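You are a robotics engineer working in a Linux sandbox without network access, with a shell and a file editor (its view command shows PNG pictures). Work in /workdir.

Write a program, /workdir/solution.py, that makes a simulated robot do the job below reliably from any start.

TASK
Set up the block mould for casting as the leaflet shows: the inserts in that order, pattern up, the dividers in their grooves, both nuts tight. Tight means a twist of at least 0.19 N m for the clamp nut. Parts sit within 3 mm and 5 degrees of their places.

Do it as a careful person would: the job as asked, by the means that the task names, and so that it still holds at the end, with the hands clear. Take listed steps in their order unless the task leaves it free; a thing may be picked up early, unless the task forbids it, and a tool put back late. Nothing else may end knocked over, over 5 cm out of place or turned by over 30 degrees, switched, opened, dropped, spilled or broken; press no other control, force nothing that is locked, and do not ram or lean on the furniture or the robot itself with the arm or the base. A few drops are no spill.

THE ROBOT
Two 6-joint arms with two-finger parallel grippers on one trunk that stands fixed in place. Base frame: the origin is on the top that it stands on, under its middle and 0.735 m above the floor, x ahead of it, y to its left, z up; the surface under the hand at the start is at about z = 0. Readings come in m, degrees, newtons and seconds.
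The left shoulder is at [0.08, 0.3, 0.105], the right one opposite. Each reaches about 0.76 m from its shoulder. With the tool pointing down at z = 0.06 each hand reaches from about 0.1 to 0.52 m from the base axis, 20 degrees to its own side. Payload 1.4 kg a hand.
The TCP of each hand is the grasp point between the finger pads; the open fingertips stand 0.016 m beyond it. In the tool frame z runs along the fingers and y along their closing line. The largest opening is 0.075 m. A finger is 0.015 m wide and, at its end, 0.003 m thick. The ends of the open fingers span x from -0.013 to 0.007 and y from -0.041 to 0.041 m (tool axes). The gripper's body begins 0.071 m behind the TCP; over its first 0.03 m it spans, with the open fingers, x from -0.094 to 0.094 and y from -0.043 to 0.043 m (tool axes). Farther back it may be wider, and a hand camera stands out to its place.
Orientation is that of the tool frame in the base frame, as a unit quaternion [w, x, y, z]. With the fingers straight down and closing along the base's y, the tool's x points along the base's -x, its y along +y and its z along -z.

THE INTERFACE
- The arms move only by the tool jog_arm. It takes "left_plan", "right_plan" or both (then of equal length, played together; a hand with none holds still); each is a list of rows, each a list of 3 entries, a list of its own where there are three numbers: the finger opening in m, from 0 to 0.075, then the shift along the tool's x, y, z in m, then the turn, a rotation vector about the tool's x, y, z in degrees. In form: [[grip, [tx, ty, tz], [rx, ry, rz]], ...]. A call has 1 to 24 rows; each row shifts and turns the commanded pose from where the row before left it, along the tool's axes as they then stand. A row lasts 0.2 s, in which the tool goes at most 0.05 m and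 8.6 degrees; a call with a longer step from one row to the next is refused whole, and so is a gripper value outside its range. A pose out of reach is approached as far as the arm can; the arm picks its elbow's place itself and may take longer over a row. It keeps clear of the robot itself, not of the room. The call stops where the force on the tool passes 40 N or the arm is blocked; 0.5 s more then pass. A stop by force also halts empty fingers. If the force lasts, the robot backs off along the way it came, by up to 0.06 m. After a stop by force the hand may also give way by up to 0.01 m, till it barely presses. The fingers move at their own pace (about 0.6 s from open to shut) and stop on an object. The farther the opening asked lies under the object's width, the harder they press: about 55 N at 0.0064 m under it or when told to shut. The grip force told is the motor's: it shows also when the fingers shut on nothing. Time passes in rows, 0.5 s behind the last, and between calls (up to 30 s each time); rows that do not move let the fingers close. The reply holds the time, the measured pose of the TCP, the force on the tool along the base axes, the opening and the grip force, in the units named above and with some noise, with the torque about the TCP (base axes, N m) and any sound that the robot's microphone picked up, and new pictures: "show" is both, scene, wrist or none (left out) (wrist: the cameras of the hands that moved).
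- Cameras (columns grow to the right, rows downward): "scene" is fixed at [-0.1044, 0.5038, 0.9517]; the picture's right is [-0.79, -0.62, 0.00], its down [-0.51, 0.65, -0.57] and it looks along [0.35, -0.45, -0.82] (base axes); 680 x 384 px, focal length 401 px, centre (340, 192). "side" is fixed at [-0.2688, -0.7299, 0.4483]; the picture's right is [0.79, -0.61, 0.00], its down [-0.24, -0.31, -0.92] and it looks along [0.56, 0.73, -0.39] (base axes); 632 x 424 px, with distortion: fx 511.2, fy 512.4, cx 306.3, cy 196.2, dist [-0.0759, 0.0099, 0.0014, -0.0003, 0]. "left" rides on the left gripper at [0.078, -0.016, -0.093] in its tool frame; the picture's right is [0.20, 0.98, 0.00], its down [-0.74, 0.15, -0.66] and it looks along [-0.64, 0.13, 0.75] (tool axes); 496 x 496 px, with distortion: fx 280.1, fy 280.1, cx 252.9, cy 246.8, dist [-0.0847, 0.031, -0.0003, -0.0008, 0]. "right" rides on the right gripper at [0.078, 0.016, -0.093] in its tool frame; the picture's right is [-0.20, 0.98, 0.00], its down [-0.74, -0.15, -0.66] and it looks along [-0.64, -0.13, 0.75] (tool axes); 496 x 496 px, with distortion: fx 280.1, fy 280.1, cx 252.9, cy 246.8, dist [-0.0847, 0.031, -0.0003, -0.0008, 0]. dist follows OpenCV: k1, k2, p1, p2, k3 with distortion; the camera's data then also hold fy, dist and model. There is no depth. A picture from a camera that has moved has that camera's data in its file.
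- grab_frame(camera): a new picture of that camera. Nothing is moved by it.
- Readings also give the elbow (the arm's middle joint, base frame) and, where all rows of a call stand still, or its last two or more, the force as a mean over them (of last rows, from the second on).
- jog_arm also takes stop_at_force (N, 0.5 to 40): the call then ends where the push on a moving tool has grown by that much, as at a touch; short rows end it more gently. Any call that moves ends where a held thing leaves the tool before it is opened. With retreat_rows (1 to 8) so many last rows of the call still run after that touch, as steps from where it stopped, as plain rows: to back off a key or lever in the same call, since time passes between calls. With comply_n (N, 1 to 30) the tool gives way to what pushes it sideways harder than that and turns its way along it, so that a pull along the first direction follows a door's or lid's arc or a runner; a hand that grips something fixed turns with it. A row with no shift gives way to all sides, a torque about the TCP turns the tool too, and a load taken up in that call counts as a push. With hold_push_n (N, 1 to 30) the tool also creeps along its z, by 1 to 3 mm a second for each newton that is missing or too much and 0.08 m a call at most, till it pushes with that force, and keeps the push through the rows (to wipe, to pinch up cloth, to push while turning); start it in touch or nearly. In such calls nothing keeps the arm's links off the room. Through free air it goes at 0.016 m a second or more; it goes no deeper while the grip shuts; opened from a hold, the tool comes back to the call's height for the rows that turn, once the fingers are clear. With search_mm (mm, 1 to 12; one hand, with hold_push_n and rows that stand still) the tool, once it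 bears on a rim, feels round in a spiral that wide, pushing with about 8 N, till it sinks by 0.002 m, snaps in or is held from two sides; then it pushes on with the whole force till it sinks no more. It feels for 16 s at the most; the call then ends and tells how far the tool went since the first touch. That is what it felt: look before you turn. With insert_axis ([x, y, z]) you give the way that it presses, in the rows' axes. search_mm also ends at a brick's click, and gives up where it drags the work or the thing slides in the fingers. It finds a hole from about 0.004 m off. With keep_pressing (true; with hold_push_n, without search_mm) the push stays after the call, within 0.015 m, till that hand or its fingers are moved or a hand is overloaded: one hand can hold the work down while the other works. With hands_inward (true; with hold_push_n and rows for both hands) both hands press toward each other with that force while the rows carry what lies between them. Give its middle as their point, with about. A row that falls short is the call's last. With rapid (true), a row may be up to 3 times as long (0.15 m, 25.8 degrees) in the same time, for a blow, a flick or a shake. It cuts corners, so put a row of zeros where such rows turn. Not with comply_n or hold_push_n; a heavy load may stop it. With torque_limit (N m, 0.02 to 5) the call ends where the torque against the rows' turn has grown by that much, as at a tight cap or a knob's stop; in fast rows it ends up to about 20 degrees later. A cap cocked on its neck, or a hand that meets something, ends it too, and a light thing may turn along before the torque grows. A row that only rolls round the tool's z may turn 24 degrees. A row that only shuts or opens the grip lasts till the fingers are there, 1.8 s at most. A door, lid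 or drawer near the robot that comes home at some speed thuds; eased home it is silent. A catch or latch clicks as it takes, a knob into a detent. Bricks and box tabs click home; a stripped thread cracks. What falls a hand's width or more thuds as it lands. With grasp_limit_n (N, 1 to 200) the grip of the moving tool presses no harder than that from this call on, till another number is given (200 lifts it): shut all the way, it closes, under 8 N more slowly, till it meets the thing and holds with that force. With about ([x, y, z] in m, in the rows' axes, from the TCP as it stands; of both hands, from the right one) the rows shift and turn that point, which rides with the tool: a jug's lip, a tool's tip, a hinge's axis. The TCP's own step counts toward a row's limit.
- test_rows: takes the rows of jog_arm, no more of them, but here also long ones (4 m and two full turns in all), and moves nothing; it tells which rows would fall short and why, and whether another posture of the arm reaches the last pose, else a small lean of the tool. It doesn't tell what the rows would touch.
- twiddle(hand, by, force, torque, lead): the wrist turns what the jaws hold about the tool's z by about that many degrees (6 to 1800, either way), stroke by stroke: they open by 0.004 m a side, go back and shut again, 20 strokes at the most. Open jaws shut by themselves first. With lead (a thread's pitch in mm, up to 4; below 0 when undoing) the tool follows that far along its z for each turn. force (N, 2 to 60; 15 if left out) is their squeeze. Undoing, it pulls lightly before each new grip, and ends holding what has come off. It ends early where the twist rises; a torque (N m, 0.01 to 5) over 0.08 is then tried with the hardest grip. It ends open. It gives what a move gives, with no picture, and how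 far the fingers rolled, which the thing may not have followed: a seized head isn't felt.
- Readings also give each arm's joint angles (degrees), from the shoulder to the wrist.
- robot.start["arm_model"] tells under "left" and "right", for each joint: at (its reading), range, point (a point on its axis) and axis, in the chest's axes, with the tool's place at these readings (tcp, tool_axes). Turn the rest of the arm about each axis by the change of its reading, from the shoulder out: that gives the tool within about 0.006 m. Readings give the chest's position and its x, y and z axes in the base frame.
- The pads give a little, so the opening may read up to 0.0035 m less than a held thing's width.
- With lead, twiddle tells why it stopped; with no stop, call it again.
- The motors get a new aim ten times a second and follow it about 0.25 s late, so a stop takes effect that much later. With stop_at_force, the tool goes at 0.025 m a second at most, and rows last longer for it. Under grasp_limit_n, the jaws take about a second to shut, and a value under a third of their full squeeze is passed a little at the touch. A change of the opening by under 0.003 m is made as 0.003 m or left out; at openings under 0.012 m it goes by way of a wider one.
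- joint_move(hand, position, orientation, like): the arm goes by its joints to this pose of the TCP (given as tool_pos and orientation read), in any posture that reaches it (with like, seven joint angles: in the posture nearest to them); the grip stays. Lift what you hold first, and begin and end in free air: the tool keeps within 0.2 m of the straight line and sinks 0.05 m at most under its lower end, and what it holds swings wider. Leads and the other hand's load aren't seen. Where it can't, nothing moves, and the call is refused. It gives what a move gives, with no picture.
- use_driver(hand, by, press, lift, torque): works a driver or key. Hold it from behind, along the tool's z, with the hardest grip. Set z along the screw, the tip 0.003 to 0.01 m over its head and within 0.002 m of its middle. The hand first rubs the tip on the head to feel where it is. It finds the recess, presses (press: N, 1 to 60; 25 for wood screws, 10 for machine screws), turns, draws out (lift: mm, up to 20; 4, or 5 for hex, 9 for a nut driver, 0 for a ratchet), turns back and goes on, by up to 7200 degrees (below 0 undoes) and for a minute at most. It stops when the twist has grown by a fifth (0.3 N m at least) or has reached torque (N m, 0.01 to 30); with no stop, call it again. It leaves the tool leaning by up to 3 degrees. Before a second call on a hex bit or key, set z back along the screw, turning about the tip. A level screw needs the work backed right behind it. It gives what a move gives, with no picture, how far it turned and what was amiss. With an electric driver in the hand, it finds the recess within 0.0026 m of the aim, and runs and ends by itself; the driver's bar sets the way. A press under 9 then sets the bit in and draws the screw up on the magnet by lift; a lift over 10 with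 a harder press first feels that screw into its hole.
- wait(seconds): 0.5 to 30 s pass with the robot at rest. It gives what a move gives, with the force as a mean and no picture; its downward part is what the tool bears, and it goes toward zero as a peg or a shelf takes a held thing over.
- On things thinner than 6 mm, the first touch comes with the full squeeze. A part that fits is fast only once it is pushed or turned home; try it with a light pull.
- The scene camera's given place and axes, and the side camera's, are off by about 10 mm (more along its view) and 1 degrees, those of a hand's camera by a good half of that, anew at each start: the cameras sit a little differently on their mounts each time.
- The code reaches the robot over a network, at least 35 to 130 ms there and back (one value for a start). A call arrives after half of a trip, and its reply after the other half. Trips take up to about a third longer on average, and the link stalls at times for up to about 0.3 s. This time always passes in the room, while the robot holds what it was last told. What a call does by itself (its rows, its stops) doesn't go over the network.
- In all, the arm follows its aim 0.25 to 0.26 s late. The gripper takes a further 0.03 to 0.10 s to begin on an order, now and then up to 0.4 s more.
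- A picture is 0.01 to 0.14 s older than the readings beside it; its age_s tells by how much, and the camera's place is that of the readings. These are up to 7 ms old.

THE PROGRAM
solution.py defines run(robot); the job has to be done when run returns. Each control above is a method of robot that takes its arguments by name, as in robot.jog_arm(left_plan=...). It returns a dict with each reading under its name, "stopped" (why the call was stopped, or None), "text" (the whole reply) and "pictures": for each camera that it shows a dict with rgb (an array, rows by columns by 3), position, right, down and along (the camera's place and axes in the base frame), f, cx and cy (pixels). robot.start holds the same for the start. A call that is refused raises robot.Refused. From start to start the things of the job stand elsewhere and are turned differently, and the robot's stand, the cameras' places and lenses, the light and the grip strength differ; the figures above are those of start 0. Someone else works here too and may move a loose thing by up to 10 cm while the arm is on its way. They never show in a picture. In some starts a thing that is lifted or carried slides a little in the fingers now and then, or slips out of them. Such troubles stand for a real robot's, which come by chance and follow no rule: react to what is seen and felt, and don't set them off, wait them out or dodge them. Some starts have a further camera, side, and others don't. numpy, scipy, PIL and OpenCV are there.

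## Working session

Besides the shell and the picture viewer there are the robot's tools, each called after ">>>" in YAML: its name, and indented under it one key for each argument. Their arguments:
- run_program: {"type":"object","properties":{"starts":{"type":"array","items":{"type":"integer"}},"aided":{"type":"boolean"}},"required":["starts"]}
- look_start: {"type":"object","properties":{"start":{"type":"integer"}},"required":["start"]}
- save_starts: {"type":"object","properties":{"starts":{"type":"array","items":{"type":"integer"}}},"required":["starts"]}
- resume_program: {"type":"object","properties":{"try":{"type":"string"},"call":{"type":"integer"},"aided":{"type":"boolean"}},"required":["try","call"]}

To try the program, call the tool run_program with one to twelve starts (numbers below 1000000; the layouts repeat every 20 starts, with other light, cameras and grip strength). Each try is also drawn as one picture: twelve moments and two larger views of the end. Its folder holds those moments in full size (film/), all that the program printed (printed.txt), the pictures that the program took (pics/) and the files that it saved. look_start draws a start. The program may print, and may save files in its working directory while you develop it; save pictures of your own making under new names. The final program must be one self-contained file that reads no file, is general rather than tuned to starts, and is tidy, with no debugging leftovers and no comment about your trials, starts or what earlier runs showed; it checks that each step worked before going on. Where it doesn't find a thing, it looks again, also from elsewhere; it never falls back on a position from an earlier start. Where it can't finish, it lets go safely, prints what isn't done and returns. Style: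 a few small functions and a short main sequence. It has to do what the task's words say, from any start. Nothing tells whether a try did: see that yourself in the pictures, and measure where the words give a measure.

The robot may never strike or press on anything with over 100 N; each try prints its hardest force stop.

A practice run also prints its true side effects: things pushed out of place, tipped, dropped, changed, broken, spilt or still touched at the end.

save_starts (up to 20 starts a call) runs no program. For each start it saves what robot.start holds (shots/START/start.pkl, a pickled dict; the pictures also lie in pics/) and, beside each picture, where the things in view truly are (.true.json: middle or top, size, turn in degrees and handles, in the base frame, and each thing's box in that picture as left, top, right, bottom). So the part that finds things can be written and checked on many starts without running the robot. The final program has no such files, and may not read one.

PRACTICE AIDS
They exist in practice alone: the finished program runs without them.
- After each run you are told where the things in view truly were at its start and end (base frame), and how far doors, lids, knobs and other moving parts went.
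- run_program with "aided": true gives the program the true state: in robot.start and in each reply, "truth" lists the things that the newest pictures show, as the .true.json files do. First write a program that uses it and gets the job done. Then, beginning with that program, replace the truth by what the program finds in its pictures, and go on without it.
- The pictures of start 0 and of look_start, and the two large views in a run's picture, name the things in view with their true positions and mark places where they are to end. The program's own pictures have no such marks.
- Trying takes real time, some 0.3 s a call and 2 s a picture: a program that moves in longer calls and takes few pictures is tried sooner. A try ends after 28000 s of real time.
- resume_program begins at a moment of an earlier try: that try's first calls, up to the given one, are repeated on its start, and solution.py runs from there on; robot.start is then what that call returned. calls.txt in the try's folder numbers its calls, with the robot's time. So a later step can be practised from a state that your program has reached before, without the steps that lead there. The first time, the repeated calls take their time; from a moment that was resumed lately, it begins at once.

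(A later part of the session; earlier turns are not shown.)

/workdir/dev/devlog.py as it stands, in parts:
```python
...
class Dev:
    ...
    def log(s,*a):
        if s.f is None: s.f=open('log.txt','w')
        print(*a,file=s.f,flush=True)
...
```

```bash
cd /workdir; cat > lg.sh <<'EOF'
#!/bin/bash
# lg.sh run from-regex grep-regex lines
sed -n "/${2:-PLAN}/,\$p" runs/$1/log.txt | grep -E "${3:-.}" | sed -E 's/ +/ /g; s/\[ /\[/g; s/ \]/\]/g; s/([0-9]\.[0-9])[0-9]+( |\]|$)/\1\2/g; s/ \+- .*//' | cut -c1-${W:-130} | head -${4:-60}
EOF
echo 18; ./lg.sh 013_start18 "PLAN" "RETRY|RESULT|dipped|sunk|TROUBLE" ; echo 17;  ./lg.sh 013_start17 "PLAN rail" "PLAN|pick fit|closed|held|RETRY|fixture|down" 22; echo 3; ./lg.sh 013_start3 "PLAN rail" "PLAN|pick fit|closed|held|RETRY|RESULT" 22
```

```text
18
RESULT flower insert 0.8 0.8 [-0.2 0.6 -0.5 0.2 -0.4 0.1] [-0.7 0.5 0.0] TRUE [1. 1. 0.] tilt 0 dyaw 0.0
RESULT pyramid insert 0.8 0.8 [-0.5 -0.6 -0.0 0.1 -0.1 -0.1] [-0.5 -0.6 -0.0] TRUE [1. 1. 0.] tilt 0 dyaw 0.0
RESULT ring insert 0.9 0.9 [0.6 0.7 -0.1 0.3 -0.1 0.0] [0.6 0.5 0.0] TRUE [1. 1. 0.] tilt 0 dyaw 0.0
RESULT rail 0.8 0.8 [0.5 -0.5 -0.4 -0.1 -0.5 0.0] [0.1 -0.0 0.1] TRUE [0. 0. 0.5] tilt 0 dyaw 0.0
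RESULT rail 0.8 0.7 [-0.7 0.5 -1.3 0.4 0.5 -0.0] [-0.1 -0.6 0.0] TRUE [-0. 0. 0.5] tilt 0 dyaw 0.0
 dipped TRUE [1. 3. 43.5] tilt 7 dyaw 0.0
 sunk TRUE [-2. 3. 40.5] tilt 1 dyaw 0.0
RETRY divider TRUE [-2. 3. 40.5] tilt 1 dyaw 0.0
 dipped TRUE [1. 2. 43.5] tilt 7 dyaw 0.0
 sunk TRUE [-3. 4. 40.5] tilt 1 dyaw 2.0
RETRY divider TRUE [-3. 4. 40.5] tilt 1 dyaw 2.0
 dipped TRUE [2. 2. 43.5] tilt 7 dyaw 0.0
 sunk TRUE [-1. 1. 29.5] tilt 0 dyaw -1.0
RESULT divider 0.8 0.8 [0.1 0.4 -0.4 -1.2 -0.3 -0.3] [0. 1.2 -0.1] TRUE [-1. 1. 0.5] tilt 0 dyaw 0.0
 dipped TRUE [-2. 0. 36.5] tilt 6 dyaw 0.0
 sunk TRUE [-1. 0. 32.5] tilt 0 dyaw 0.0
RESULT divider 0.8 0.8 [0.0 0.3 -0.0 -0.9 -0.2 0.0] [0. 0.9 -0.0] TRUE [0. 0. 0.5] tilt 0 dyaw 0.0
 dipped TRUE [0. 0. 37.5] tilt 7 dyaw 0.0
 sunk TRUE [-1. -1. 29.5] tilt 2 dyaw 1.0
RESULT divider 0.7 0.7 [-0.0 0.2 -0.5 -0.5 0.0 0.2] [-0. 0.7 0.1] TRUE [0. 0. 0.5] tilt 0 dyaw 0.0
 dipped TRUE [-1. -1. 40.5] tilt 7 dyaw 0.0
 sunk TRUE [-1. -1. 31.5] tilt 1 dyaw 1.0
RESULT divider 0.8 0.8 [0.0 0.4 -0.9 -1.0 -0.0 0.1] [-0. 1.2 0.0] TRUE [-1. 0. 0.5] tilt 0 dyaw 0.0
RESULT clamp bar 0.8 0.7 [-0.9 0.7 4.2 0.9 -0.4 0.1] [-1.8 -0.2 0.4] TRUE [0. 0. 0.5] tilt 0 dyaw 0.0
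RESULT clamp bar 0.9 0.7 [-0.2 -0.2 2.6 0.5 0.3 -0.0] [-0.3 -0.3 -0.1] TRUE [0. 0. 0.5] tilt 0 dyaw 0.0
17
PLAN rail 1.4 left [-2. 4.6 37.5 119.8 119.8 -14.7]
 pick fit 0.7 TRUE [5.7 1.1 -0.8] tilt 0 dyaw 0.1
 closed 0.0 55.9 [2.6 0. 3.4 -0. 0.4 -0.]
 held fit 0.8 0.8 [1.3 -0.0 3.8 0.1 -0.6 0.4] TRUE [4.0 -0.7 -0.5] tilt 0 dyaw 0.6
 v31 fixture n350 0.9 [-0.0 0.9 -0.5 -0.0 0.6 0.4]
 held fit 0.8 0.8 [1.4 0.0 4.0 0.0 -0.7 0.3] TRUE [1.2 -7.5 1.8] tilt 0 dyaw 0.2
 v32 fixture n351 0.9 [0.8 0.2 0.3 0.0 0.1 -0.0]
 held fit 0.8 0.7 [1.4 0.0 4.0 0.1 -0.6 0.3] TRUE [0.8 -6.7 1.6] tilt 1 dyaw 0.0
 v33 fixture n345 0.9 [0.4 0.3 0.1 -0.0 0.0 -0.1]
 held fit 0.7 0.7 [1.0 -0.1 3.5 0.0 -1.5 0.5] TRUE [1.0 -6.0 1.3] tilt 1 dyaw 0.1
 v34 fixture n342 0.8 [0.0 -0.1 0.1 0.1 -0.0 0.]
 held fit 0.7 0.7 [3.8 0.0 3.5 0.0 -1.3 0.5] TRUE [0.8 -9.3 1.7] tilt 1 dyaw -0.2
 down 0 [0.3 -0.6 62.7 -0.2 0.0 0.7] [-0.7, 0.6, -1.3]
 down 0 [1.5 -0.7 58.5 0.0 -0.0 -0.4] [0.7, -0.8, -0.2]
 down 0 [0.5 -0.4 57.3 -0.0 -0.2 0.4] [-2.2, 1.6, -0.2]
 down 1 [0.4 -0.2 57.3 -0.1 -0.5 -0.5] [-1.9, 1.2, 1.1]
 down 2 [0.8 0.1 56.7 -0.3 -0.6 0.9] [-3.2, 0.7, 2.0]
 down 3 [1.3 -0.4 56.6 -0.3 -1.2 -0.3] [-2.0, 1.4, 4.9]
RETRY rail TRUE [2. -8. 59.5] tilt 2 dyaw 0.0
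 v35 fixture n367 0.9 [-0.4 -0.4 0.6 0.0 -0.1 0.0]
 held fit 0.7 0.8 [1.1 -0.3 3.0 0.1 -1.3 0.4] TRUE [1.7 -7.3 -0.1] tilt 1 dyaw -0.2
 v36 fixture n359 0.9 [0.0 -0.0 0.0 0.0 -0.0 -0.0]
3
PLAN rail 1.4 left [-2. 4.6 37.5 119.8 119.8 -14.7]
 pick fit 0.7 TRUE [-1.9 -6.4 -0.5] tilt 0 dyaw 0.2
 closed 0.0 51.5 [0.4 0. -0.4 -0. -0.1 0.]
 held fit 0.7 0.7 [-0.9 0.2 -0.8 -0.0 0. 0.4] TRUE [-1.9 -5.4 -1.7] tilt 0 dyaw 0.4
 held fit 0.7 0.7 [-1.0 0.1 -0.5 -0. 0.0 0.5] TRUE [2.0 0.8 0.4] tilt 1 dyaw 0.2
 held fit 0.7 0.7 [-1.0 0.1 -0.5 0.0 0.1 0.5] TRUE [0.9 0.3 -0.2] tilt 1 dyaw -0.1
 held fit 0.7 0.7 [-1.0 0.1 -0.6 0.0 0.1 0.5] TRUE [1.2 0.9 -0.1] tilt 1 dyaw -0.1
RESULT rail 0.6 0.6 [-0.1 0.5 0.1 0.2 -0.6 0.3] [-0.4 0.2 0.3] TRUE [0. 0. 0.5] tilt 0 dyaw 0.0
PLAN rail 1.2 left [-2. -4.6 37.5 -119.8 119.8 14.7]
 pick fit 0.6 TRUE [3.8 7.4 0.4] tilt 0 dyaw -0.9
 closed 0.0 51.2 [0.2 0. 1.6 -0. 0.0 0.]
 held fit 0.6 0.5 [1.0 0.1 2.5 0.2 -0.4 0.2] TRUE [4.5 8.4 0.9] tilt 1 dyaw -0.5
 held fit 0.6 0.5 [-2.0 0.0 1.3 -0.2 1.8 0.2] TRUE [0.6 -11.1 -4.9] tilt 1 dyaw -0.6
 held fit 0.6 0.6 [-2.3 0.0 2.2 -0.2 1.5 0.5] TRUE [1.2 -10.7 -4.1] tilt 2 dyaw -0.4
 held fit 0.6 0.6 [-1.9 0.1 1.8 -0.2 1.6 0.2] TRUE [1.1 -11.7 -4.3] tilt 1 dyaw -0.3
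RETRY rail TRUE [1. -13. 60.5] tilt 4 dyaw 0.0
 held fit 0.5 0.6 [8.3 0.6 8.4 -0.2 2.5 0.1] TRUE [-0.0 -19.5 5.1] tilt 2 dyaw -0.0
 held fit 0.6 0.6 [9.0 0.6 8.4 -0.2 2.3 0.1] TRUE [-0.0 -20.1 5.3] tilt 2 dyaw -0.1
 held fit 0.6 0.6 [9.5 0.6 8.4 -0.2 2.1 0.1] TRUE [0.2 -21.0 5.3] tilt 2 dyaw -0.1
 held fit 0.6 0.6 [9.6 0.4 8.0 -0.3 6.5 0.1] TRUE [0.2 -21.3 0.8] tilt 0 dyaw -0.1
 held fit 0.5 0.6 [12.9 0.6 11.1 -0.1 3.8 0.1] TRUE [0.1 -22.7 6.5] tilt 4 dyaw -0.1
RETRY rail TRUE [-0. -25. 61.5] tilt 4 dyaw 0.0
```

```bash
cd /workdir; ./lg.sh 013_start0 "PLAN" "PLAN|pick fit|closed|held|RETRY|RESULT|TROUBLE|off|v.* fixture" 62
```

```text
PLAN flower insert 2.2 left [0. 2.6 23.4 123.6 123.6 -7.5]
 v10 fixture n124 0.7 [-0.8 2.9 -4.9 -0.2 -0.6 -0.3]
 pick fit 0.8 TRUE [-0.6 -1.2 -3.9] tilt 0 dyaw -0.0
 closed 0.0 18.7 [0.0 -0. 0.2 -0. 0.0 -0.]
 v11 fixture n156 0.8 [0.0 0.9 -2.3 0.4 0.6 0.4]
 held fit 0.7 0.7 [-0.3 0.0 -0.0 -0.1 0.2 0.2] TRUE [-0.3 -0.1 -2.3] tilt 0 dyaw -0.4
 v12 fixture n351 0.9 [-0.7 -0.4 0.3 0.3 0.1 -0.1]
 held fit 0.8 0.8 [-0.4 0.0 0.0 -0.0 0.2 0.2] TRUE [-0.1 0.2 -0.0] tilt 0 dyaw 0.1
 off [1.8 2.4 4.3 3.8 -3.9 -0.2] 4.1
 v13 fixture n350 0.9 [0.0 -0.1 0.1 0.0 0.0 0.0]
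 held fit 0.8 0.8 [-0.3 0.0 0.0 -0.1 0.2 0.2] TRUE [0.3 0.4 -0.2] tilt 5 dyaw -0.2
 off [0.0 1.0 -0.6 0.4 -0.1 0.2] 1.1
 v14 fixture n317 0.9 [-0.2 -0.0 -0.4 -0.1 0.1 0.0]
 held fit 0.8 0.8 [-0.4 0.0 0.1 -0.0 0.0 0.2] TRUE [-0.4 0.5 -0.3] tilt 2 dyaw 0.1
 v15 fixture n415 0.9 [0.3 0.1 -0.3 0.1 -0.0 -0.0]
RESULT flower insert 0.9 0.9 [0.7 0.1 -0.3 -0.3 -0.4 0.1] [0.5 0.5 -0.0] TRUE [1. 0. 0.] tilt 0 dyaw 0.0
PLAN pyramid insert 3.6 left [-0. -2.6 23.4 -123.6 123.6 7.5]
 v16 fixture n0 0.0 [0. 0. 0. 0. 0. 0.]
 pick fit 0.7 TRUE [-6. -6.2 -0.0] tilt 14 dyaw 0.8
 closed 0.0 19.5 [-1.1 -0. 10.2 0. -0.2 0.]
 v17 fixture n0 0.0 [0. 0. 0. 0. 0. 0.]
 held fit 0.6 0.5 [-1.4 -0.0 9.8 -0.0 -0.6 0.3] TRUE [-6.1 -5.3 -0.] tilt 12 dyaw -0.3
 v18 fixture n527 0.8 [-0.7 0.4 0.9 0.3 -0.1 -0.0]
 held fit 0.6 0.6 [-1.4 -0.0 10.0 -0.1 -0.6 0.3] TRUE [-5.6 0.2 0.7] tilt 17 dyaw 0.8
 off [-0.2 1.9 8.4 3.4 3.8 0.0] 4.3
 v19 fixture n498 0.8 [0.4 -0.0 -0.1 0.0 -0.0 0.0]
 held fit 0.6 0.6 [-1.4 -0.0 10.0 -0.1 -0.8 0.2] TRUE [-5.5 0.1 0.7] tilt 13 dyaw 0.7
 off [-1.2 0.7 1.4 -0.1 0.4 0.0] 1.6
 v20 fixture n500 0.8 [0.0 -0.0 0.2 -0.1 -0.0 0.0]
 held fit 0.5 0.5 [-2.0 0.0 9.9 -0.1 0.5 0.3] TRUE [-5.5 0.4 1.0] tilt 13 dyaw 1.1
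RETRY pyramid insert TRUE [-5. 3. 10.] tilt 13 dyaw 1.0
 v21 fixture n507 0.8 [0.2 0.2 -0.5 0.0 0.1 -0.0]
 held fit 0.5 0.6 [-4.9 0.0 13.6 -0.0 18.9 0.2] TRUE [-4.0 0.3 3.9] tilt 15 dyaw -0.1
 v22 fixture n519 0.8 [0.0 0.0 0.0 -0.0 -0. 0.]
 held fit 0.6 0.5 [-4.9 0.0 13.6 -0.1 19.6 0.2] TRUE [-3.8 0.3 3.8] tilt 15 dyaw -0.1
 off [-3.6 -5.3 0.5 -16.3 4. 0.7] 8.1
 v23 fixture n495 0.8 [-1.6 -0.9 -1.2 0.1 -0.0 -0.4]
 held fit 0.4 0.5 [-2.9 -0.0 14.3 -0.0 19.2 0.1] TRUE [-3.4 1.1 4.2] tilt 31 dyaw 2.0
 off [-3.4 -4.1 -1.2 -0.0 0.5 -0.1] 5.5
 v24 fixture n485 0.8 [-0.6 0.6 0.3 0.0 0.1 0.0]
 held fit 0.4 0.4 [-5.1 0.0 14.2 -0.0 18.6 0.2] TRUE [-6.0 0.3 3.7] tilt 30 dyaw 1.9
 off [-3.1 -0.5 -0.5 -0.0 0.6 -0.0] 3.2
 v25 fixture n491 0.8 [-0.0 -0.0 0.2 -0.0 -0.0 -0.0]
 held fit 0.4 0.4 [-5.0 0.0 13.9 -0.0 18.4 0.1] TRUE [-5.4 0.6 3.2] tilt 30 dyaw 1.7
 off [-2.9 -2.2 -0.1 -0.3 0.6 0.1] 3.7
 v26 fixture n455 0.8 [0.3 -0.1 -0.1 -0.1 -0.1 0.]
 held fit 0.5 0.4 [-3.3 -0. 14.5 0.0 22.0 -0.] TRUE [-4.6 0.4 4.6] tilt 29 dyaw 1.1
RETRY pyramid insert TRUE [-5. 1. 10.] tilt 29 dyaw 1.0
 v27 fixture n479 0.8 [0.3 -0.7 -1.1 0.2 -0.0 0.0]
 held fit 0.3 0.3 [-2.8 -0.0 14.7 0.0 21.7 0.0] TRUE [-4.4 0.6 5.1] tilt 32 dyaw -0.2
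 v28 fixture n480 0.8 [0.2 0.0 0.3 -0.0 0.0 0.0]
 held fit 0.4 0.4 [-0.5 -0.0 15.0 -0.0 22.2 0.2] TRUE [-2.4 0.7 6.1] tilt 32 dyaw -0.0
 off [-5.3 -1.8 0.1 2.5 4.4 -0.0] 5.7
 v29 fixture n493 0.8 [-1.6 1.1 0.2 0.0 0.0 -0.2]
 held fit 0.4 0.4 [-1.9 0.1 14.8 -0.0 21.7 0.0] TRUE [-3.5 1.1 5.1] tilt 29 dyaw 1.7
 off [-3.4 -2.1 -1.0 -0.1 0.7 0.1] 4.1
 v30 fixture n480 0.8 [0.8 -0.7 -0.1 0. -0.0 0.1]
 held fit 0.4 0.4 [-2.0 0.3 14.4 -0.2 20.9 0.1] TRUE [-4.0 -0.0 5.4] tilt 28 dyaw 1.7
 off [-4.6 -2.6 -0.3 0.1 1.0 0.1] 5.3
 v31 fixture n490 0.8 [-0.1 0.0 0.0 -0.0 0.0 -0.0]
 held fit 0.4 0.4 [-1.7 0.0 14.6 -0.0 20.4 0.0] TRUE [-3.9 0.7 5.1] tilt 28 dyaw 1.7
 off [-2.8 -2.5 -2.0 -0.0 0.3 0.1] 3.9
```

```bash
cd /workdir && ls -la . src dev && wc -l src/*.py dev/*.py && cat src/a_core.py src/b_shapes.py
```

```text
.:
total 796
drwxr-xr-x 10 agent agent   4096 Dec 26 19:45 .
drwxr-xr-x 22 root  root    4096 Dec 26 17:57 ..
-rw-r--r--  1 agent agent     43 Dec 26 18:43 .gitignore
-rw-r--r--  1 agent agent   2522 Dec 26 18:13 Ts.pkl
drwxr-xr-x  3 agent agent   4096 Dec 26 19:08 bak
-rw-r--r--  1 agent agent    814 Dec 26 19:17 build.py
-rw-r--r--  1 agent agent  31865 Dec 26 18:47 cal.pkl
-rw-r--r--  1 agent agent 605788 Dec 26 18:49 db.pkl
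drwxr-xr-x  2 agent agent   4096 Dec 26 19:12 dev
-rw-r--r--  1 agent agent   3293 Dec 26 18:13 fit0.py
-rw-r--r--  1 agent agent    441 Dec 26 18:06 geo.py
-rwxr-xr-x  1 agent agent    247 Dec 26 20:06 lg.sh
-rw-r--r--  1 agent agent   2009 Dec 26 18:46 lib.py
-rw-r--r--  1 agent agent    663 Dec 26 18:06 mont.py
-rw-r--r--  1 agent agent    851 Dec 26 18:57 ov.py
drwxr-xr-x  2 agent agent   4096 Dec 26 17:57 pics
drwxr-xr-x 32 agent agent   4096 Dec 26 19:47 runs
drwxr-xr-x 22 agent agent   4096 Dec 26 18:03 shots
-rw-r--r--  1 agent agent  59326 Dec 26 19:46 solution.py
drwxr-xr-x  2 agent agent   4096 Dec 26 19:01 src
drwxr-xr-x  3 agent agent   4096 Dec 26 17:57 start0
-rw-r--r--  1 agent agent   1023 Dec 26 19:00 t.py
-rw-r--r--  1 agent agent   1548 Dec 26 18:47 t2.py
-rw-r--r--  1 agent agent   1101 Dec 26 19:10 tb2.py
-rw-r--r--  1 agent agent    780 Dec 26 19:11 tb3.py
-rw-r--r--  1 agent agent   1145 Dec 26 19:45 tb4.py
-rw-r--r--  1 agent agent   2443 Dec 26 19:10 tbias.py
-rw-r--r--  1 agent agent   1283 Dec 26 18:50 tfind.py
-rw-r--r--  1 agent agent   1761 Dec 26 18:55 tplan.py
-rw-r--r--  1 agent agent    631 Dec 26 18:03 truth.py
drwxr-xr-x  2 agent agent   4096 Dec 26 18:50 v

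dev:
total 52
drwxr-xr-x  2 agent agent 4096 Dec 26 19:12 .
drwxr-xr-x 10 agent agent 4096 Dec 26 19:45 ..
-rw-r--r--  1 agent agent 1693 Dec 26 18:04 base.py
-rw-r--r--  1 agent agent 2089 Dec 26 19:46 common.py
-rw-r--r--  1 agent agent 3398 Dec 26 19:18 devlog.py
-rw-r--r--  1 agent agent  929 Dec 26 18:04 e1.py
-rw-r--r--  1 agent agent 2804 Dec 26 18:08 e2.py
-rw-r--r--  1 agent agent 1588 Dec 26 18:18 e3.py
-rw-r--r--  1 agent agent 2048 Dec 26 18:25 e4.py
-rw-r--r--  1 agent agent 1522 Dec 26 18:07 kin.py
-rw-r--r--  1 agent agent  959 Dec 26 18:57 m1.py
-rw-r--r--  1 agent agent 1501 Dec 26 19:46 m2.py
-rw-r--r--  1 agent agent 1968 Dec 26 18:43 s1.py

src:
total 80
drwxr-xr-x  2 agent agent  4096 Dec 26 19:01 .
drwxr-xr-x 10 agent agent  4096 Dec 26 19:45 ..
-rw-r--r--  1 agent agent  2459 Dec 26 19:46 a_core.py
-rw-r--r--  1 agent agent  4458 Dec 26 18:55 b_shapes.py
-rw-r--r--  1 agent agent  1783 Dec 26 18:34 c_links.py
-rw-r--r--  1 agent agent  5991 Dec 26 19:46 c_parts.py
-rw-r--r--  1 agent agent 12721 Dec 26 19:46 d_view.py
-rw-r--r--  1 agent agent  8459 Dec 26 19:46 e_arm.py
-rw-r--r--  1 agent agent  6379 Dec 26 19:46 f_cell.py
-rw-r--r--  1 agent agent  2052 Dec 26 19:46 g_plan.py
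-rw-r--r--  1 agent agent  7835 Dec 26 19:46 h_act.py
   79 src/a_core.py
   96 src/b_shapes.py
   34 src/c_links.py
  121 src/c_parts.py
  238 src/d_view.py
  167 src/e_arm.py
  135 src/f_cell.py
   41 src/g_plan.py
  165 src/h_act.py
   36 dev/base.py
   33 dev/common.py
   55 dev/devlog.py
   21 dev/e1.py
   47 dev/e2.py
   33 dev/e3.py
   42 dev/e4.py
   31 dev/kin.py
   18 dev/m1.py
   29 dev/m2.py
   35 dev/s1.py
 1456 total
"""Sets up the block mould: inserts, rails, dividers, clamp bars, nuts.

The hand cameras measure every part by matching the edges of its model to the picture.
Lengths are in metres, angles in degrees, poses are 4 x 4 matrices in the base frame.
"""
import itertools

import cv2
import numpy as np
from numpy.linalg import inv, norm
from scipy import ndimage
from scipy.optimize import least_squares
from scipy.spatial import ConvexHull, cKDTree
from scipy.spatial.transform import Rotation

MM = 0.001
UP = np.array([0.0, 0.0, 1.0])


class Trouble(Exception):
    """A step did not work out."""


# ---------------------------------------------------------------- poses

def shift(x=0.0, y=0.0, z=0.0):
    x, y, z = np.broadcast_arrays(x, y, z)
    pose = np.tile(np.eye(4), x.shape + (1, 1))
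    pose[..., :3, 3] = np.stack([x, y, z], -1)
    return pose


def turn(axis, degrees):
    angle = np.radians(degrees)
    i, j = {"x": (1, 2), "y": (2, 0), "z": (0, 1)}[axis]
    pose = np.tile(np.eye(4), np.shape(angle) + (1, 1))
    pose[..., i, i] = pose[..., j, j] = np.cos(angle)
    pose[..., j, i], pose[..., i, j] = np.sin(angle), -np.sin(angle)
    return pose


def from_step(step):
    """The pose for a shift and a rotation vector."""
    pose = shift(*step[..., :3].T)
    pose[..., :3, :3] = Rotation.from_rotvec(step[..., 3:], degrees=True).as_matrix()
    return pose


def to_step(pose):
    return np.concatenate([pose[..., :3, 3], Rotation.from_matrix(pose[..., :3, :3]).as_rotvec(degrees=True)], -1)


def between(start, end, step):
    """Poses along the straight way, both ends included; a degree counts as a millimetre."""
    way = to_step(inv(start) @ end)
    count = int(max(norm(way[:3]), norm(way[3:]) * MM) / step) + 2
    return start @ from_step(np.linspace(0, 1, count)[:, None] * way)


def carry(pose, points):
    return points @ np.swapaxes(pose[..., :3, :3], -1, -2) + pose[..., None, :3, 3]


def place_of(pose):
    return shift(*pose[:3, 3])


def tilt_of(pose):
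    return np.degrees(np.arccos(np.clip(pose[..., 2, 2], -1, 1)))


def hand_down(yaw, pitch):
    """Fingers down, the camera behind them as seen along yaw, the tips swung ahead by pitch."""
    return turn("z", yaw) @ turn("y", 180.0 - np.asarray(pitch))


def spread(x, y, z, about_x, about_y, about_z):
    """Standard deviations of a pose, given in millimetres and degrees."""
    return np.array([x * MM, y * MM, z * MM, about_x, about_y, about_z])


# ---------------------------------------------------------------- shapes (built from millimetres)

class Shape:
    """Convex solids for sight lines and clearance, and the lines that show in a picture."""

    def __init__(self, planes=(), dots=(), edges=(), drums=()):
        self.planes = np.reshape(planes, (-1, 14, 4))
        self.dots = np.reshape(dots, (-1, 3))
        self.edges = np.reshape(edges, (-1, 2, 3))
        self.drums = np.reshape(drums, (-1, 3, 3))

    def __add__(self, other):
        return Shape(*map(np.concatenate, zip(vars(self).values(), vars(other).values())))

    def at(self, pose):
        drums = np.concatenate([carry(pose, self.drums[:, :2]), self.drums[:, 2:]], 1)
        return Shape(self.planes @ inv(pose), carry(pose, self.dots), carry(pose, self.edges), drums)

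    def bare(self):
        return Shape(self.planes, self.dots)

    def near(self, point, reach):
        heights = self.planes[..., :3] @ point + self.planes[..., 3]
        return Shape(self.planes[heights.max(-1) < reach], self.dots[norm(self.dots - point, axis=1) < reach])

    def lines_from(self, eye):
        """The short pieces of all edges and of the drums' outlines."""
        lines = [self.edges]
        for bottom, top, (radius, _, _) in self.drums:
            axis = (top - bottom) / norm(top - bottom)
            side = np.cross(axis, eye - bottom)
            sine = min(radius / norm(side), 1.0)
            side /= norm(side)
            for sign in (-1, 1):
                out = radius * (sign * side * np.sqrt(1 - sine ** 2) + np.cross(side, axis) * sine)
                lines.append(pieces(bottom + out, top + out, 2 * MM))
        return np.concatenate(lines)

    def distance(self, points):
        """How far points lie outside the solids (negative: inside)."""
        heights = points @ self.planes[..., :3].reshape(-1, 3).T + self.planes[..., 3].ravel()
        return heights.reshape(points.shape[:-1] + (-1, 14)).max(-1).min(-1, initial=1.0)

    def hides(self, eye, points, margin):
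        """Which points lie behind the solids, these grown by the margin."""
        start = self.planes[..., :3] @ eye + self.planes[..., 3] - margin
        rate = np.einsum("nc,mkc->nmk", points - eye, self.planes[..., :3])
        crossing = -start / np.where(rate == 0, 1e-12, rate)
        enter = np.where(rate < 0, crossing, 0.0).max(-1)
        leave = np.where(rate >= 0, crossing, 1.0).min(-1)
        return (np.maximum(enter, 0.0) < np.minimum(leave, 1.0)).any(-1)


def pieces(start, end, length):
    points = np.linspace(start, end, max(2, int(norm(end - start) / length)) + 1)
    return np.stack([points[:-1], points[1:]], 1)


def line(*corners, length=3):
    corners = np.array(corners, float) * MM
    return Shape(edges=np.concatenate([pieces(a, b, length * MM) for a, b in zip(corners, corners[1:])]))


def rectangle(xs, ys, z, length=3):
    return line(*[(xs[i], ys[j], z) for i, j in ((0, 0), (1, 0), (1, 1), (0, 1), (0, 0))], length=length)


def circle(x, y, z, radius):
    angles = np.linspace(0, 2 * np.pi, int(2 * radius) + 7)
    points = np.c_[x + radius * np.cos(angles), y + radius * np.sin(angles), np.full(len(angles), z)] * MM
    return Shape(edges=np.stack([points[:-1], points[1:]], 1))


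def solid(corners, spacing=8):
    """The convex hull of the corners, with dots along its ridges."""
    hull = ConvexHull(np.array(corners, float) * MM)
    planes = np.unique(hull.equations.round(7) + 0.0, axis=0)
    if len(planes) > 14: raise ValueError(len(planes))  #dev
    touching = np.abs(hull.points @ planes[:, :3].T + planes[:, 3]) < 1e-6
    ridges = [pieces(hull.points[i], hull.points[j], spacing * MM) for i, j in itertools.combinations(hull.vertices, 2)
              if (touching[i] & touching[j]).sum() > 1]
    return Shape(np.resize(planes, (14, 4)), np.unique(np.concatenate(ridges).reshape(-1, 3).round(6), axis=0))


def box(xs, ys, zs, length=3):
    uprights = [line((x, y, zs[0]), (x, y, zs[1]), length=length) for x in xs for y in ys]
    rims = [rectangle(xs, ys, z, length) for z in zs]
    return sum(uprights + rims, solid(list(itertools.product(xs, ys, zs)), 3 * length))


def drum(x, y, zs, radius, sides=12):
    angles = np.arange(sides) * 2 * np.pi / sides
    body = solid([(x + radius * np.cos(a), y + radius * np.sin(a), z) for a in angles for z in zs])
    return body + Shape(drums=np.array([(x, y, zs[0]), (x, y, zs[1]), (radius, 0, 0)]) * MM)
```

```bash
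cd /workdir && cat src/c_links.py src/c_parts.py
```

```text
# ---------------------------------------------------------------- the arm's geometry

SHOULDER_OUT, SHOULDER_UP = 0.02, 0.105
UPPER_ARM, FOREARM, FOREARM_BEND, WRIST_LINK = 0.264, 0.25225, 13.76, 0.074
WRIST_TO_TOOL = shift(0.044, 0.0, 0.1663)


def link_poses(joints, foot):
    """Shoulder, elbow, wrist and tool for joint angles (swing, three bends, lean, roll)."""
    swing, lift, bend, pitch, lean, roll = np.moveaxis(joints, -1, 0)
    shoulder = shift(*foot, SHOULDER_UP) @ turn("z", swing) @ shift(SHOULDER_OUT) @ turn("y", lift)
    elbow = shoulder @ shift(z=UPPER_ARM) @ turn("y", bend - FOREARM_BEND)
    wrist = elbow @ shift(z=FOREARM) @ turn("y", pitch + FOREARM_BEND) @ shift(z=WRIST_LINK)
    return shoulder, elbow, wrist, wrist @ turn("x", lean) @ turn("z", roll) @ WRIST_TO_TOOL


def joints_for(tool, foot):
    """The joint angles for tool poses; NaN where the arm is too short."""
    wrist = tool @ inv(WRIST_TO_TOOL)
    x, y, z = np.moveaxis(wrist[..., :3, 3] - [*foot, SHOULDER_UP], -1, 0)
    swing = np.degrees(np.arctan2(y, x))
    axes = turn("z", -swing) @ wrist
    total = np.arctan2(axes[..., 0, 2], axes[..., 2, 2]) % (2 * np.pi)
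    out = np.hypot(x, y) - SHOULDER_OUT - WRIST_LINK * np.sin(total)
    z = z - WRIST_LINK * np.cos(total)
    with np.errstate(invalid="ignore"):
        knee = np.arccos((out ** 2 + z ** 2 - UPPER_ARM ** 2 - FOREARM ** 2) / (2 * UPPER_ARM * FOREARM))
    lift = np.arctan2(out, z) - np.arctan2(FOREARM * np.sin(knee), UPPER_ARM + FOREARM * np.cos(knee))
    bend = knee + np.radians(FOREARM_BEND)
    lean = -np.arcsin(np.clip(axes[..., 1, 2], -1, 1))
    roll = np.arctan2(axes[..., 1, 0], axes[..., 1, 1])
    return np.degrees(np.stack([np.radians(swing), lift, bend, total - lift - bend, lean, roll], -1))


# ---------------------------------------------------------------- the mould's parts and the hand

POST_X, POST_Y, STUD_TOP = 38, 101, 60
POCKETS_Y, GROOVES_Y, RACK_Y = (56, 0, -56), (84, 28, -28, -84), (-215, -260, -305, -350)
PLATE_TOP, BOARD_TOP = 21.5 * MM, 9.5 * MM


def plate_shape():
    shape = box((-70, 70), (-125, 125), (-12, 0), 5) + line((-54, -125, 0), (-54, 125, 0), length=5)
    for y in POCKETS_Y:
        shape += rectangle((-25, 25), (y - 25, y + 25), 0, 4)
    for x, y in itertools.product((-POST_X, POST_X), (-POST_Y, 0, POST_Y)):
        shape += drum(x, y, (0, 49 if y else STUD_TOP - 1), 3, 6)
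    return shape


def insert_shape():
    return box((-24.5, 24.5), (-24.5, 24.5), (0, 17.8), 2)


def rail_shape():
    """The holes lie on the y axis; the grooves open toward -x."""
    outline = [(9, 113), (-13, 113)]
    for y in GROOVES_Y:
        outline += [(-13, y + 3.5), (-7.5, y + 3.5), (-7.5, y - 3.5), (-13, y - 3.5)]
    outline += [(-13, -113), (9, -113), (9, 113)]
    shape = box((-13, 9), (-113, 113), (0, 40)).bare()
    for z in (0, 40):
        shape += line(*[(x, y, z) for x, y in outline])
        shape += sum((circle(0, y, z, 3.7) for y in (-POST_Y, 0, POST_Y)), Shape())
    return sum((line((x, y, 0), (x, y, 40), length=4) for x, y in outline[1:] if x != -7.5), shape)


def bar_shape():
    holes = [circle(0, y, z, 3.7) for y in (-POST_Y, 0, POST_Y) for z in (0, 8)]
    return sum(holes, box((-12, 12), (-113, 113), (0, 8)))


def divider_shape():
    return box((-30, 30), (-3, 3), (0, 40), 2)


def nut_shape():
    rims = [circle(0, 0, z, radius) for z, radius in ((0, 8), (5, 13.5), (16, 13.5), (0, 3), (16, 3))]
    return sum(rims, drum(0, 0, (0, 5), 8) + drum(0, 0, (5, 16), 13.5))


def finger_shape():
    """The finger on the +y side, its pad at y = 0."""
    levels = [(16, -6, 2.7), (-11, -31, 7.4), (-43, -62, 21), (-71, -94, 27)]
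    corners = [[(x, y, z) for x in (4.5, far) for y in (0, thick)] for z, far, thick in levels]
    outline = line((4.5, 0, 16), (4.5, 2.7, 16), (4.5, 7.4, -10.8), (4.5, 17.9, -36), length=1.5)
    outline += line((-6, 0, 16), (-8.8, 0, 13), (-16.5, 0, 5), (-35.3, 1.1, -16), length=1.5)
    return outline + solid(sum(corners[:2], []), 5) + solid(sum(corners[1:], []), 10)


def board_shape():
    """The work board round the plate, with the dividers' rack and the battens for the bars."""
    rack = [box((-95, -45), (y + side - 3, y + side + 3), (-12, 0), 4) for y in RACK_Y for side in (-7, 7)]
    battens = [box((25, 135), (y - 5, y + 5), (-12, -4), 5) for y in (-370, -230)]
    return sum((part.bare() for part in rack + battens), box((-160, 200), (-450, 450), (-21, -12), 10))


PLATE, BOARD, FINGER = plate_shape(), board_shape(), finger_shape()
MIRROR = np.diag([1.0, -1.0, 1.0, 1.0])
PALM = box((-94, 12), (-65, 65), (-110, -60), 8).bare()
WRIST = box((-80, -8), (-36, 36), (-200, -110), 10).bare()
CAMERA_BODY = box((-20, 20), (-20, 20), (-25, 2), 5).bare()


def hand_shape(opening):
    finger = FINGER.at(shift(y=opening / 2))
    return PALM + finger + finger.at(MIRROR)


def grasps(spots, yaws, depth, pitches=(-30, -20, -10, 0, 7, 14, 21, 28, 35, 42)):
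    """Hand poses in a part's frame with the fingertips down to a height, and what speaks against each."""
    table = np.array([(*spot, yaw, pitch) for spot in spots for yaw in yaws for pitch in pitches], float)
    x, y, yaw, pitch = table.T
    tips = shift(x * MM, y * MM, (depth + 5 * np.abs(np.sin(np.radians(pitch)))) * MM)
    return tips @ hand_down(yaw, pitch) @ shift(0.75 * MM, 0, -16 * MM), np.hypot(x, y) / 30 + ((pitch - 3) / 20) ** 2


class Kind:
    """A sort of loose part: its shape and colours, how it can lie, how it is held and how far it sinks in."""

    def __init__(self, name, shape, colours, rests, twins, holds, width, sink, squeeze=200):
        self.name, self.shape, self.colours, self.twins = name, shape, colours, np.array(twins)
        (self.grasps, self.awkward), self.width, self.sink, self.squeeze = holds, width * MM, sink * MM, squeeze
        self.middle = shift(*(shape.dots.min(0) + shape.dots.max(0)) / 2)
        self.length = np.ptp(shape.dots, axis=0).max()
        self.rests = [self.on_floor(rest @ inv(self.middle)) for rest in rests]

    def on_floor(self, pose):
        return shift(z=-carry(pose, self.shape.dots)[:, 2].min()) @ pose


# Colours are polygons over log(red / green) and log(blue / green).
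PINK = [(0.3, 0.3), (0.85, 0.3), (0.85, -0.05), (0.7, -0.25), (0.3, -0.03)]
GREEN = [(-1.2, -0.15), (-0.2, -0.15), (-0.12, -1.6), (-1.2, -1.6)]
BLUE = [(-1.2, 0.1), (-0.3, 0.1), (-0.25, 0.8), (-1.2, 0.8)]
BROWN = [(0.37, -0.3), (0.8, -0.4), (1.2, -0.9), (1.2, -1.9), (0.6, -1.9), (0.42, -0.8)]
RED = [(0.75, 0.0), (2.5, 0.2), (2.5, -0.9), (1.3, -0.8), (0.8, -0.3)]
BRASS = [(-0.1, -0.3), (0.06, -0.33), (0.28, -0.68), (0.42, -1.1), (0.55, -1.9), (0.1, -1.9)]
STEEL = [(-0.3, 0.4), (-0.1, 0.4), (0.1, -0.02), (0.06, -0.15), (-0.1, -0.1)]

UPRIGHT, HALF_TURN, QUARTERS, ALL_ROUND = np.eye(4), turn("z", 180), (0, 90, 180, 270), range(0, 360, 15)
ALONG = (-60, -42, -14, 0, 14, 42, 60)
INSERTS = [Kind(name + " insert", insert_shape(), colours, [UPRIGHT], turn("z", QUARTERS),
                grasps([(0, 0)], QUARTERS, 7), width=49, sink=4, squeeze=22)
           for name, colours in (("flower", PINK), ("pyramid", GREEN), ("ring", BLUE))]
RAIL = Kind("rail", rail_shape(), BROWN, [UPRIGHT], [UPRIGHT],
            grasps([(-2, y) for y in ALONG], (90, 270), 21), width=22, sink=STUD_TOP)
DIVIDER = Kind("divider", divider_shape(), None, [UPRIGHT], [UPRIGHT, HALF_TURN],
               grasps([(0, 0)], (0, 180), 27), width=6, sink=40)
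BAR = Kind("clamp bar", bar_shape(), RED, [UPRIGHT], [UPRIGHT, HALF_TURN],
           grasps([(0, y) for y in ALONG], (90, 270), 1), width=24, sink=STUD_TOP - 40)
NUT = Kind("nut", nut_shape(), BRASS, turn("y", [0, 44, 90]), turn("z", ALL_ROUND),
           grasps([(0, 0)], ALL_ROUND, 5), width=26.5, sink=STUD_TOP - 48)
```

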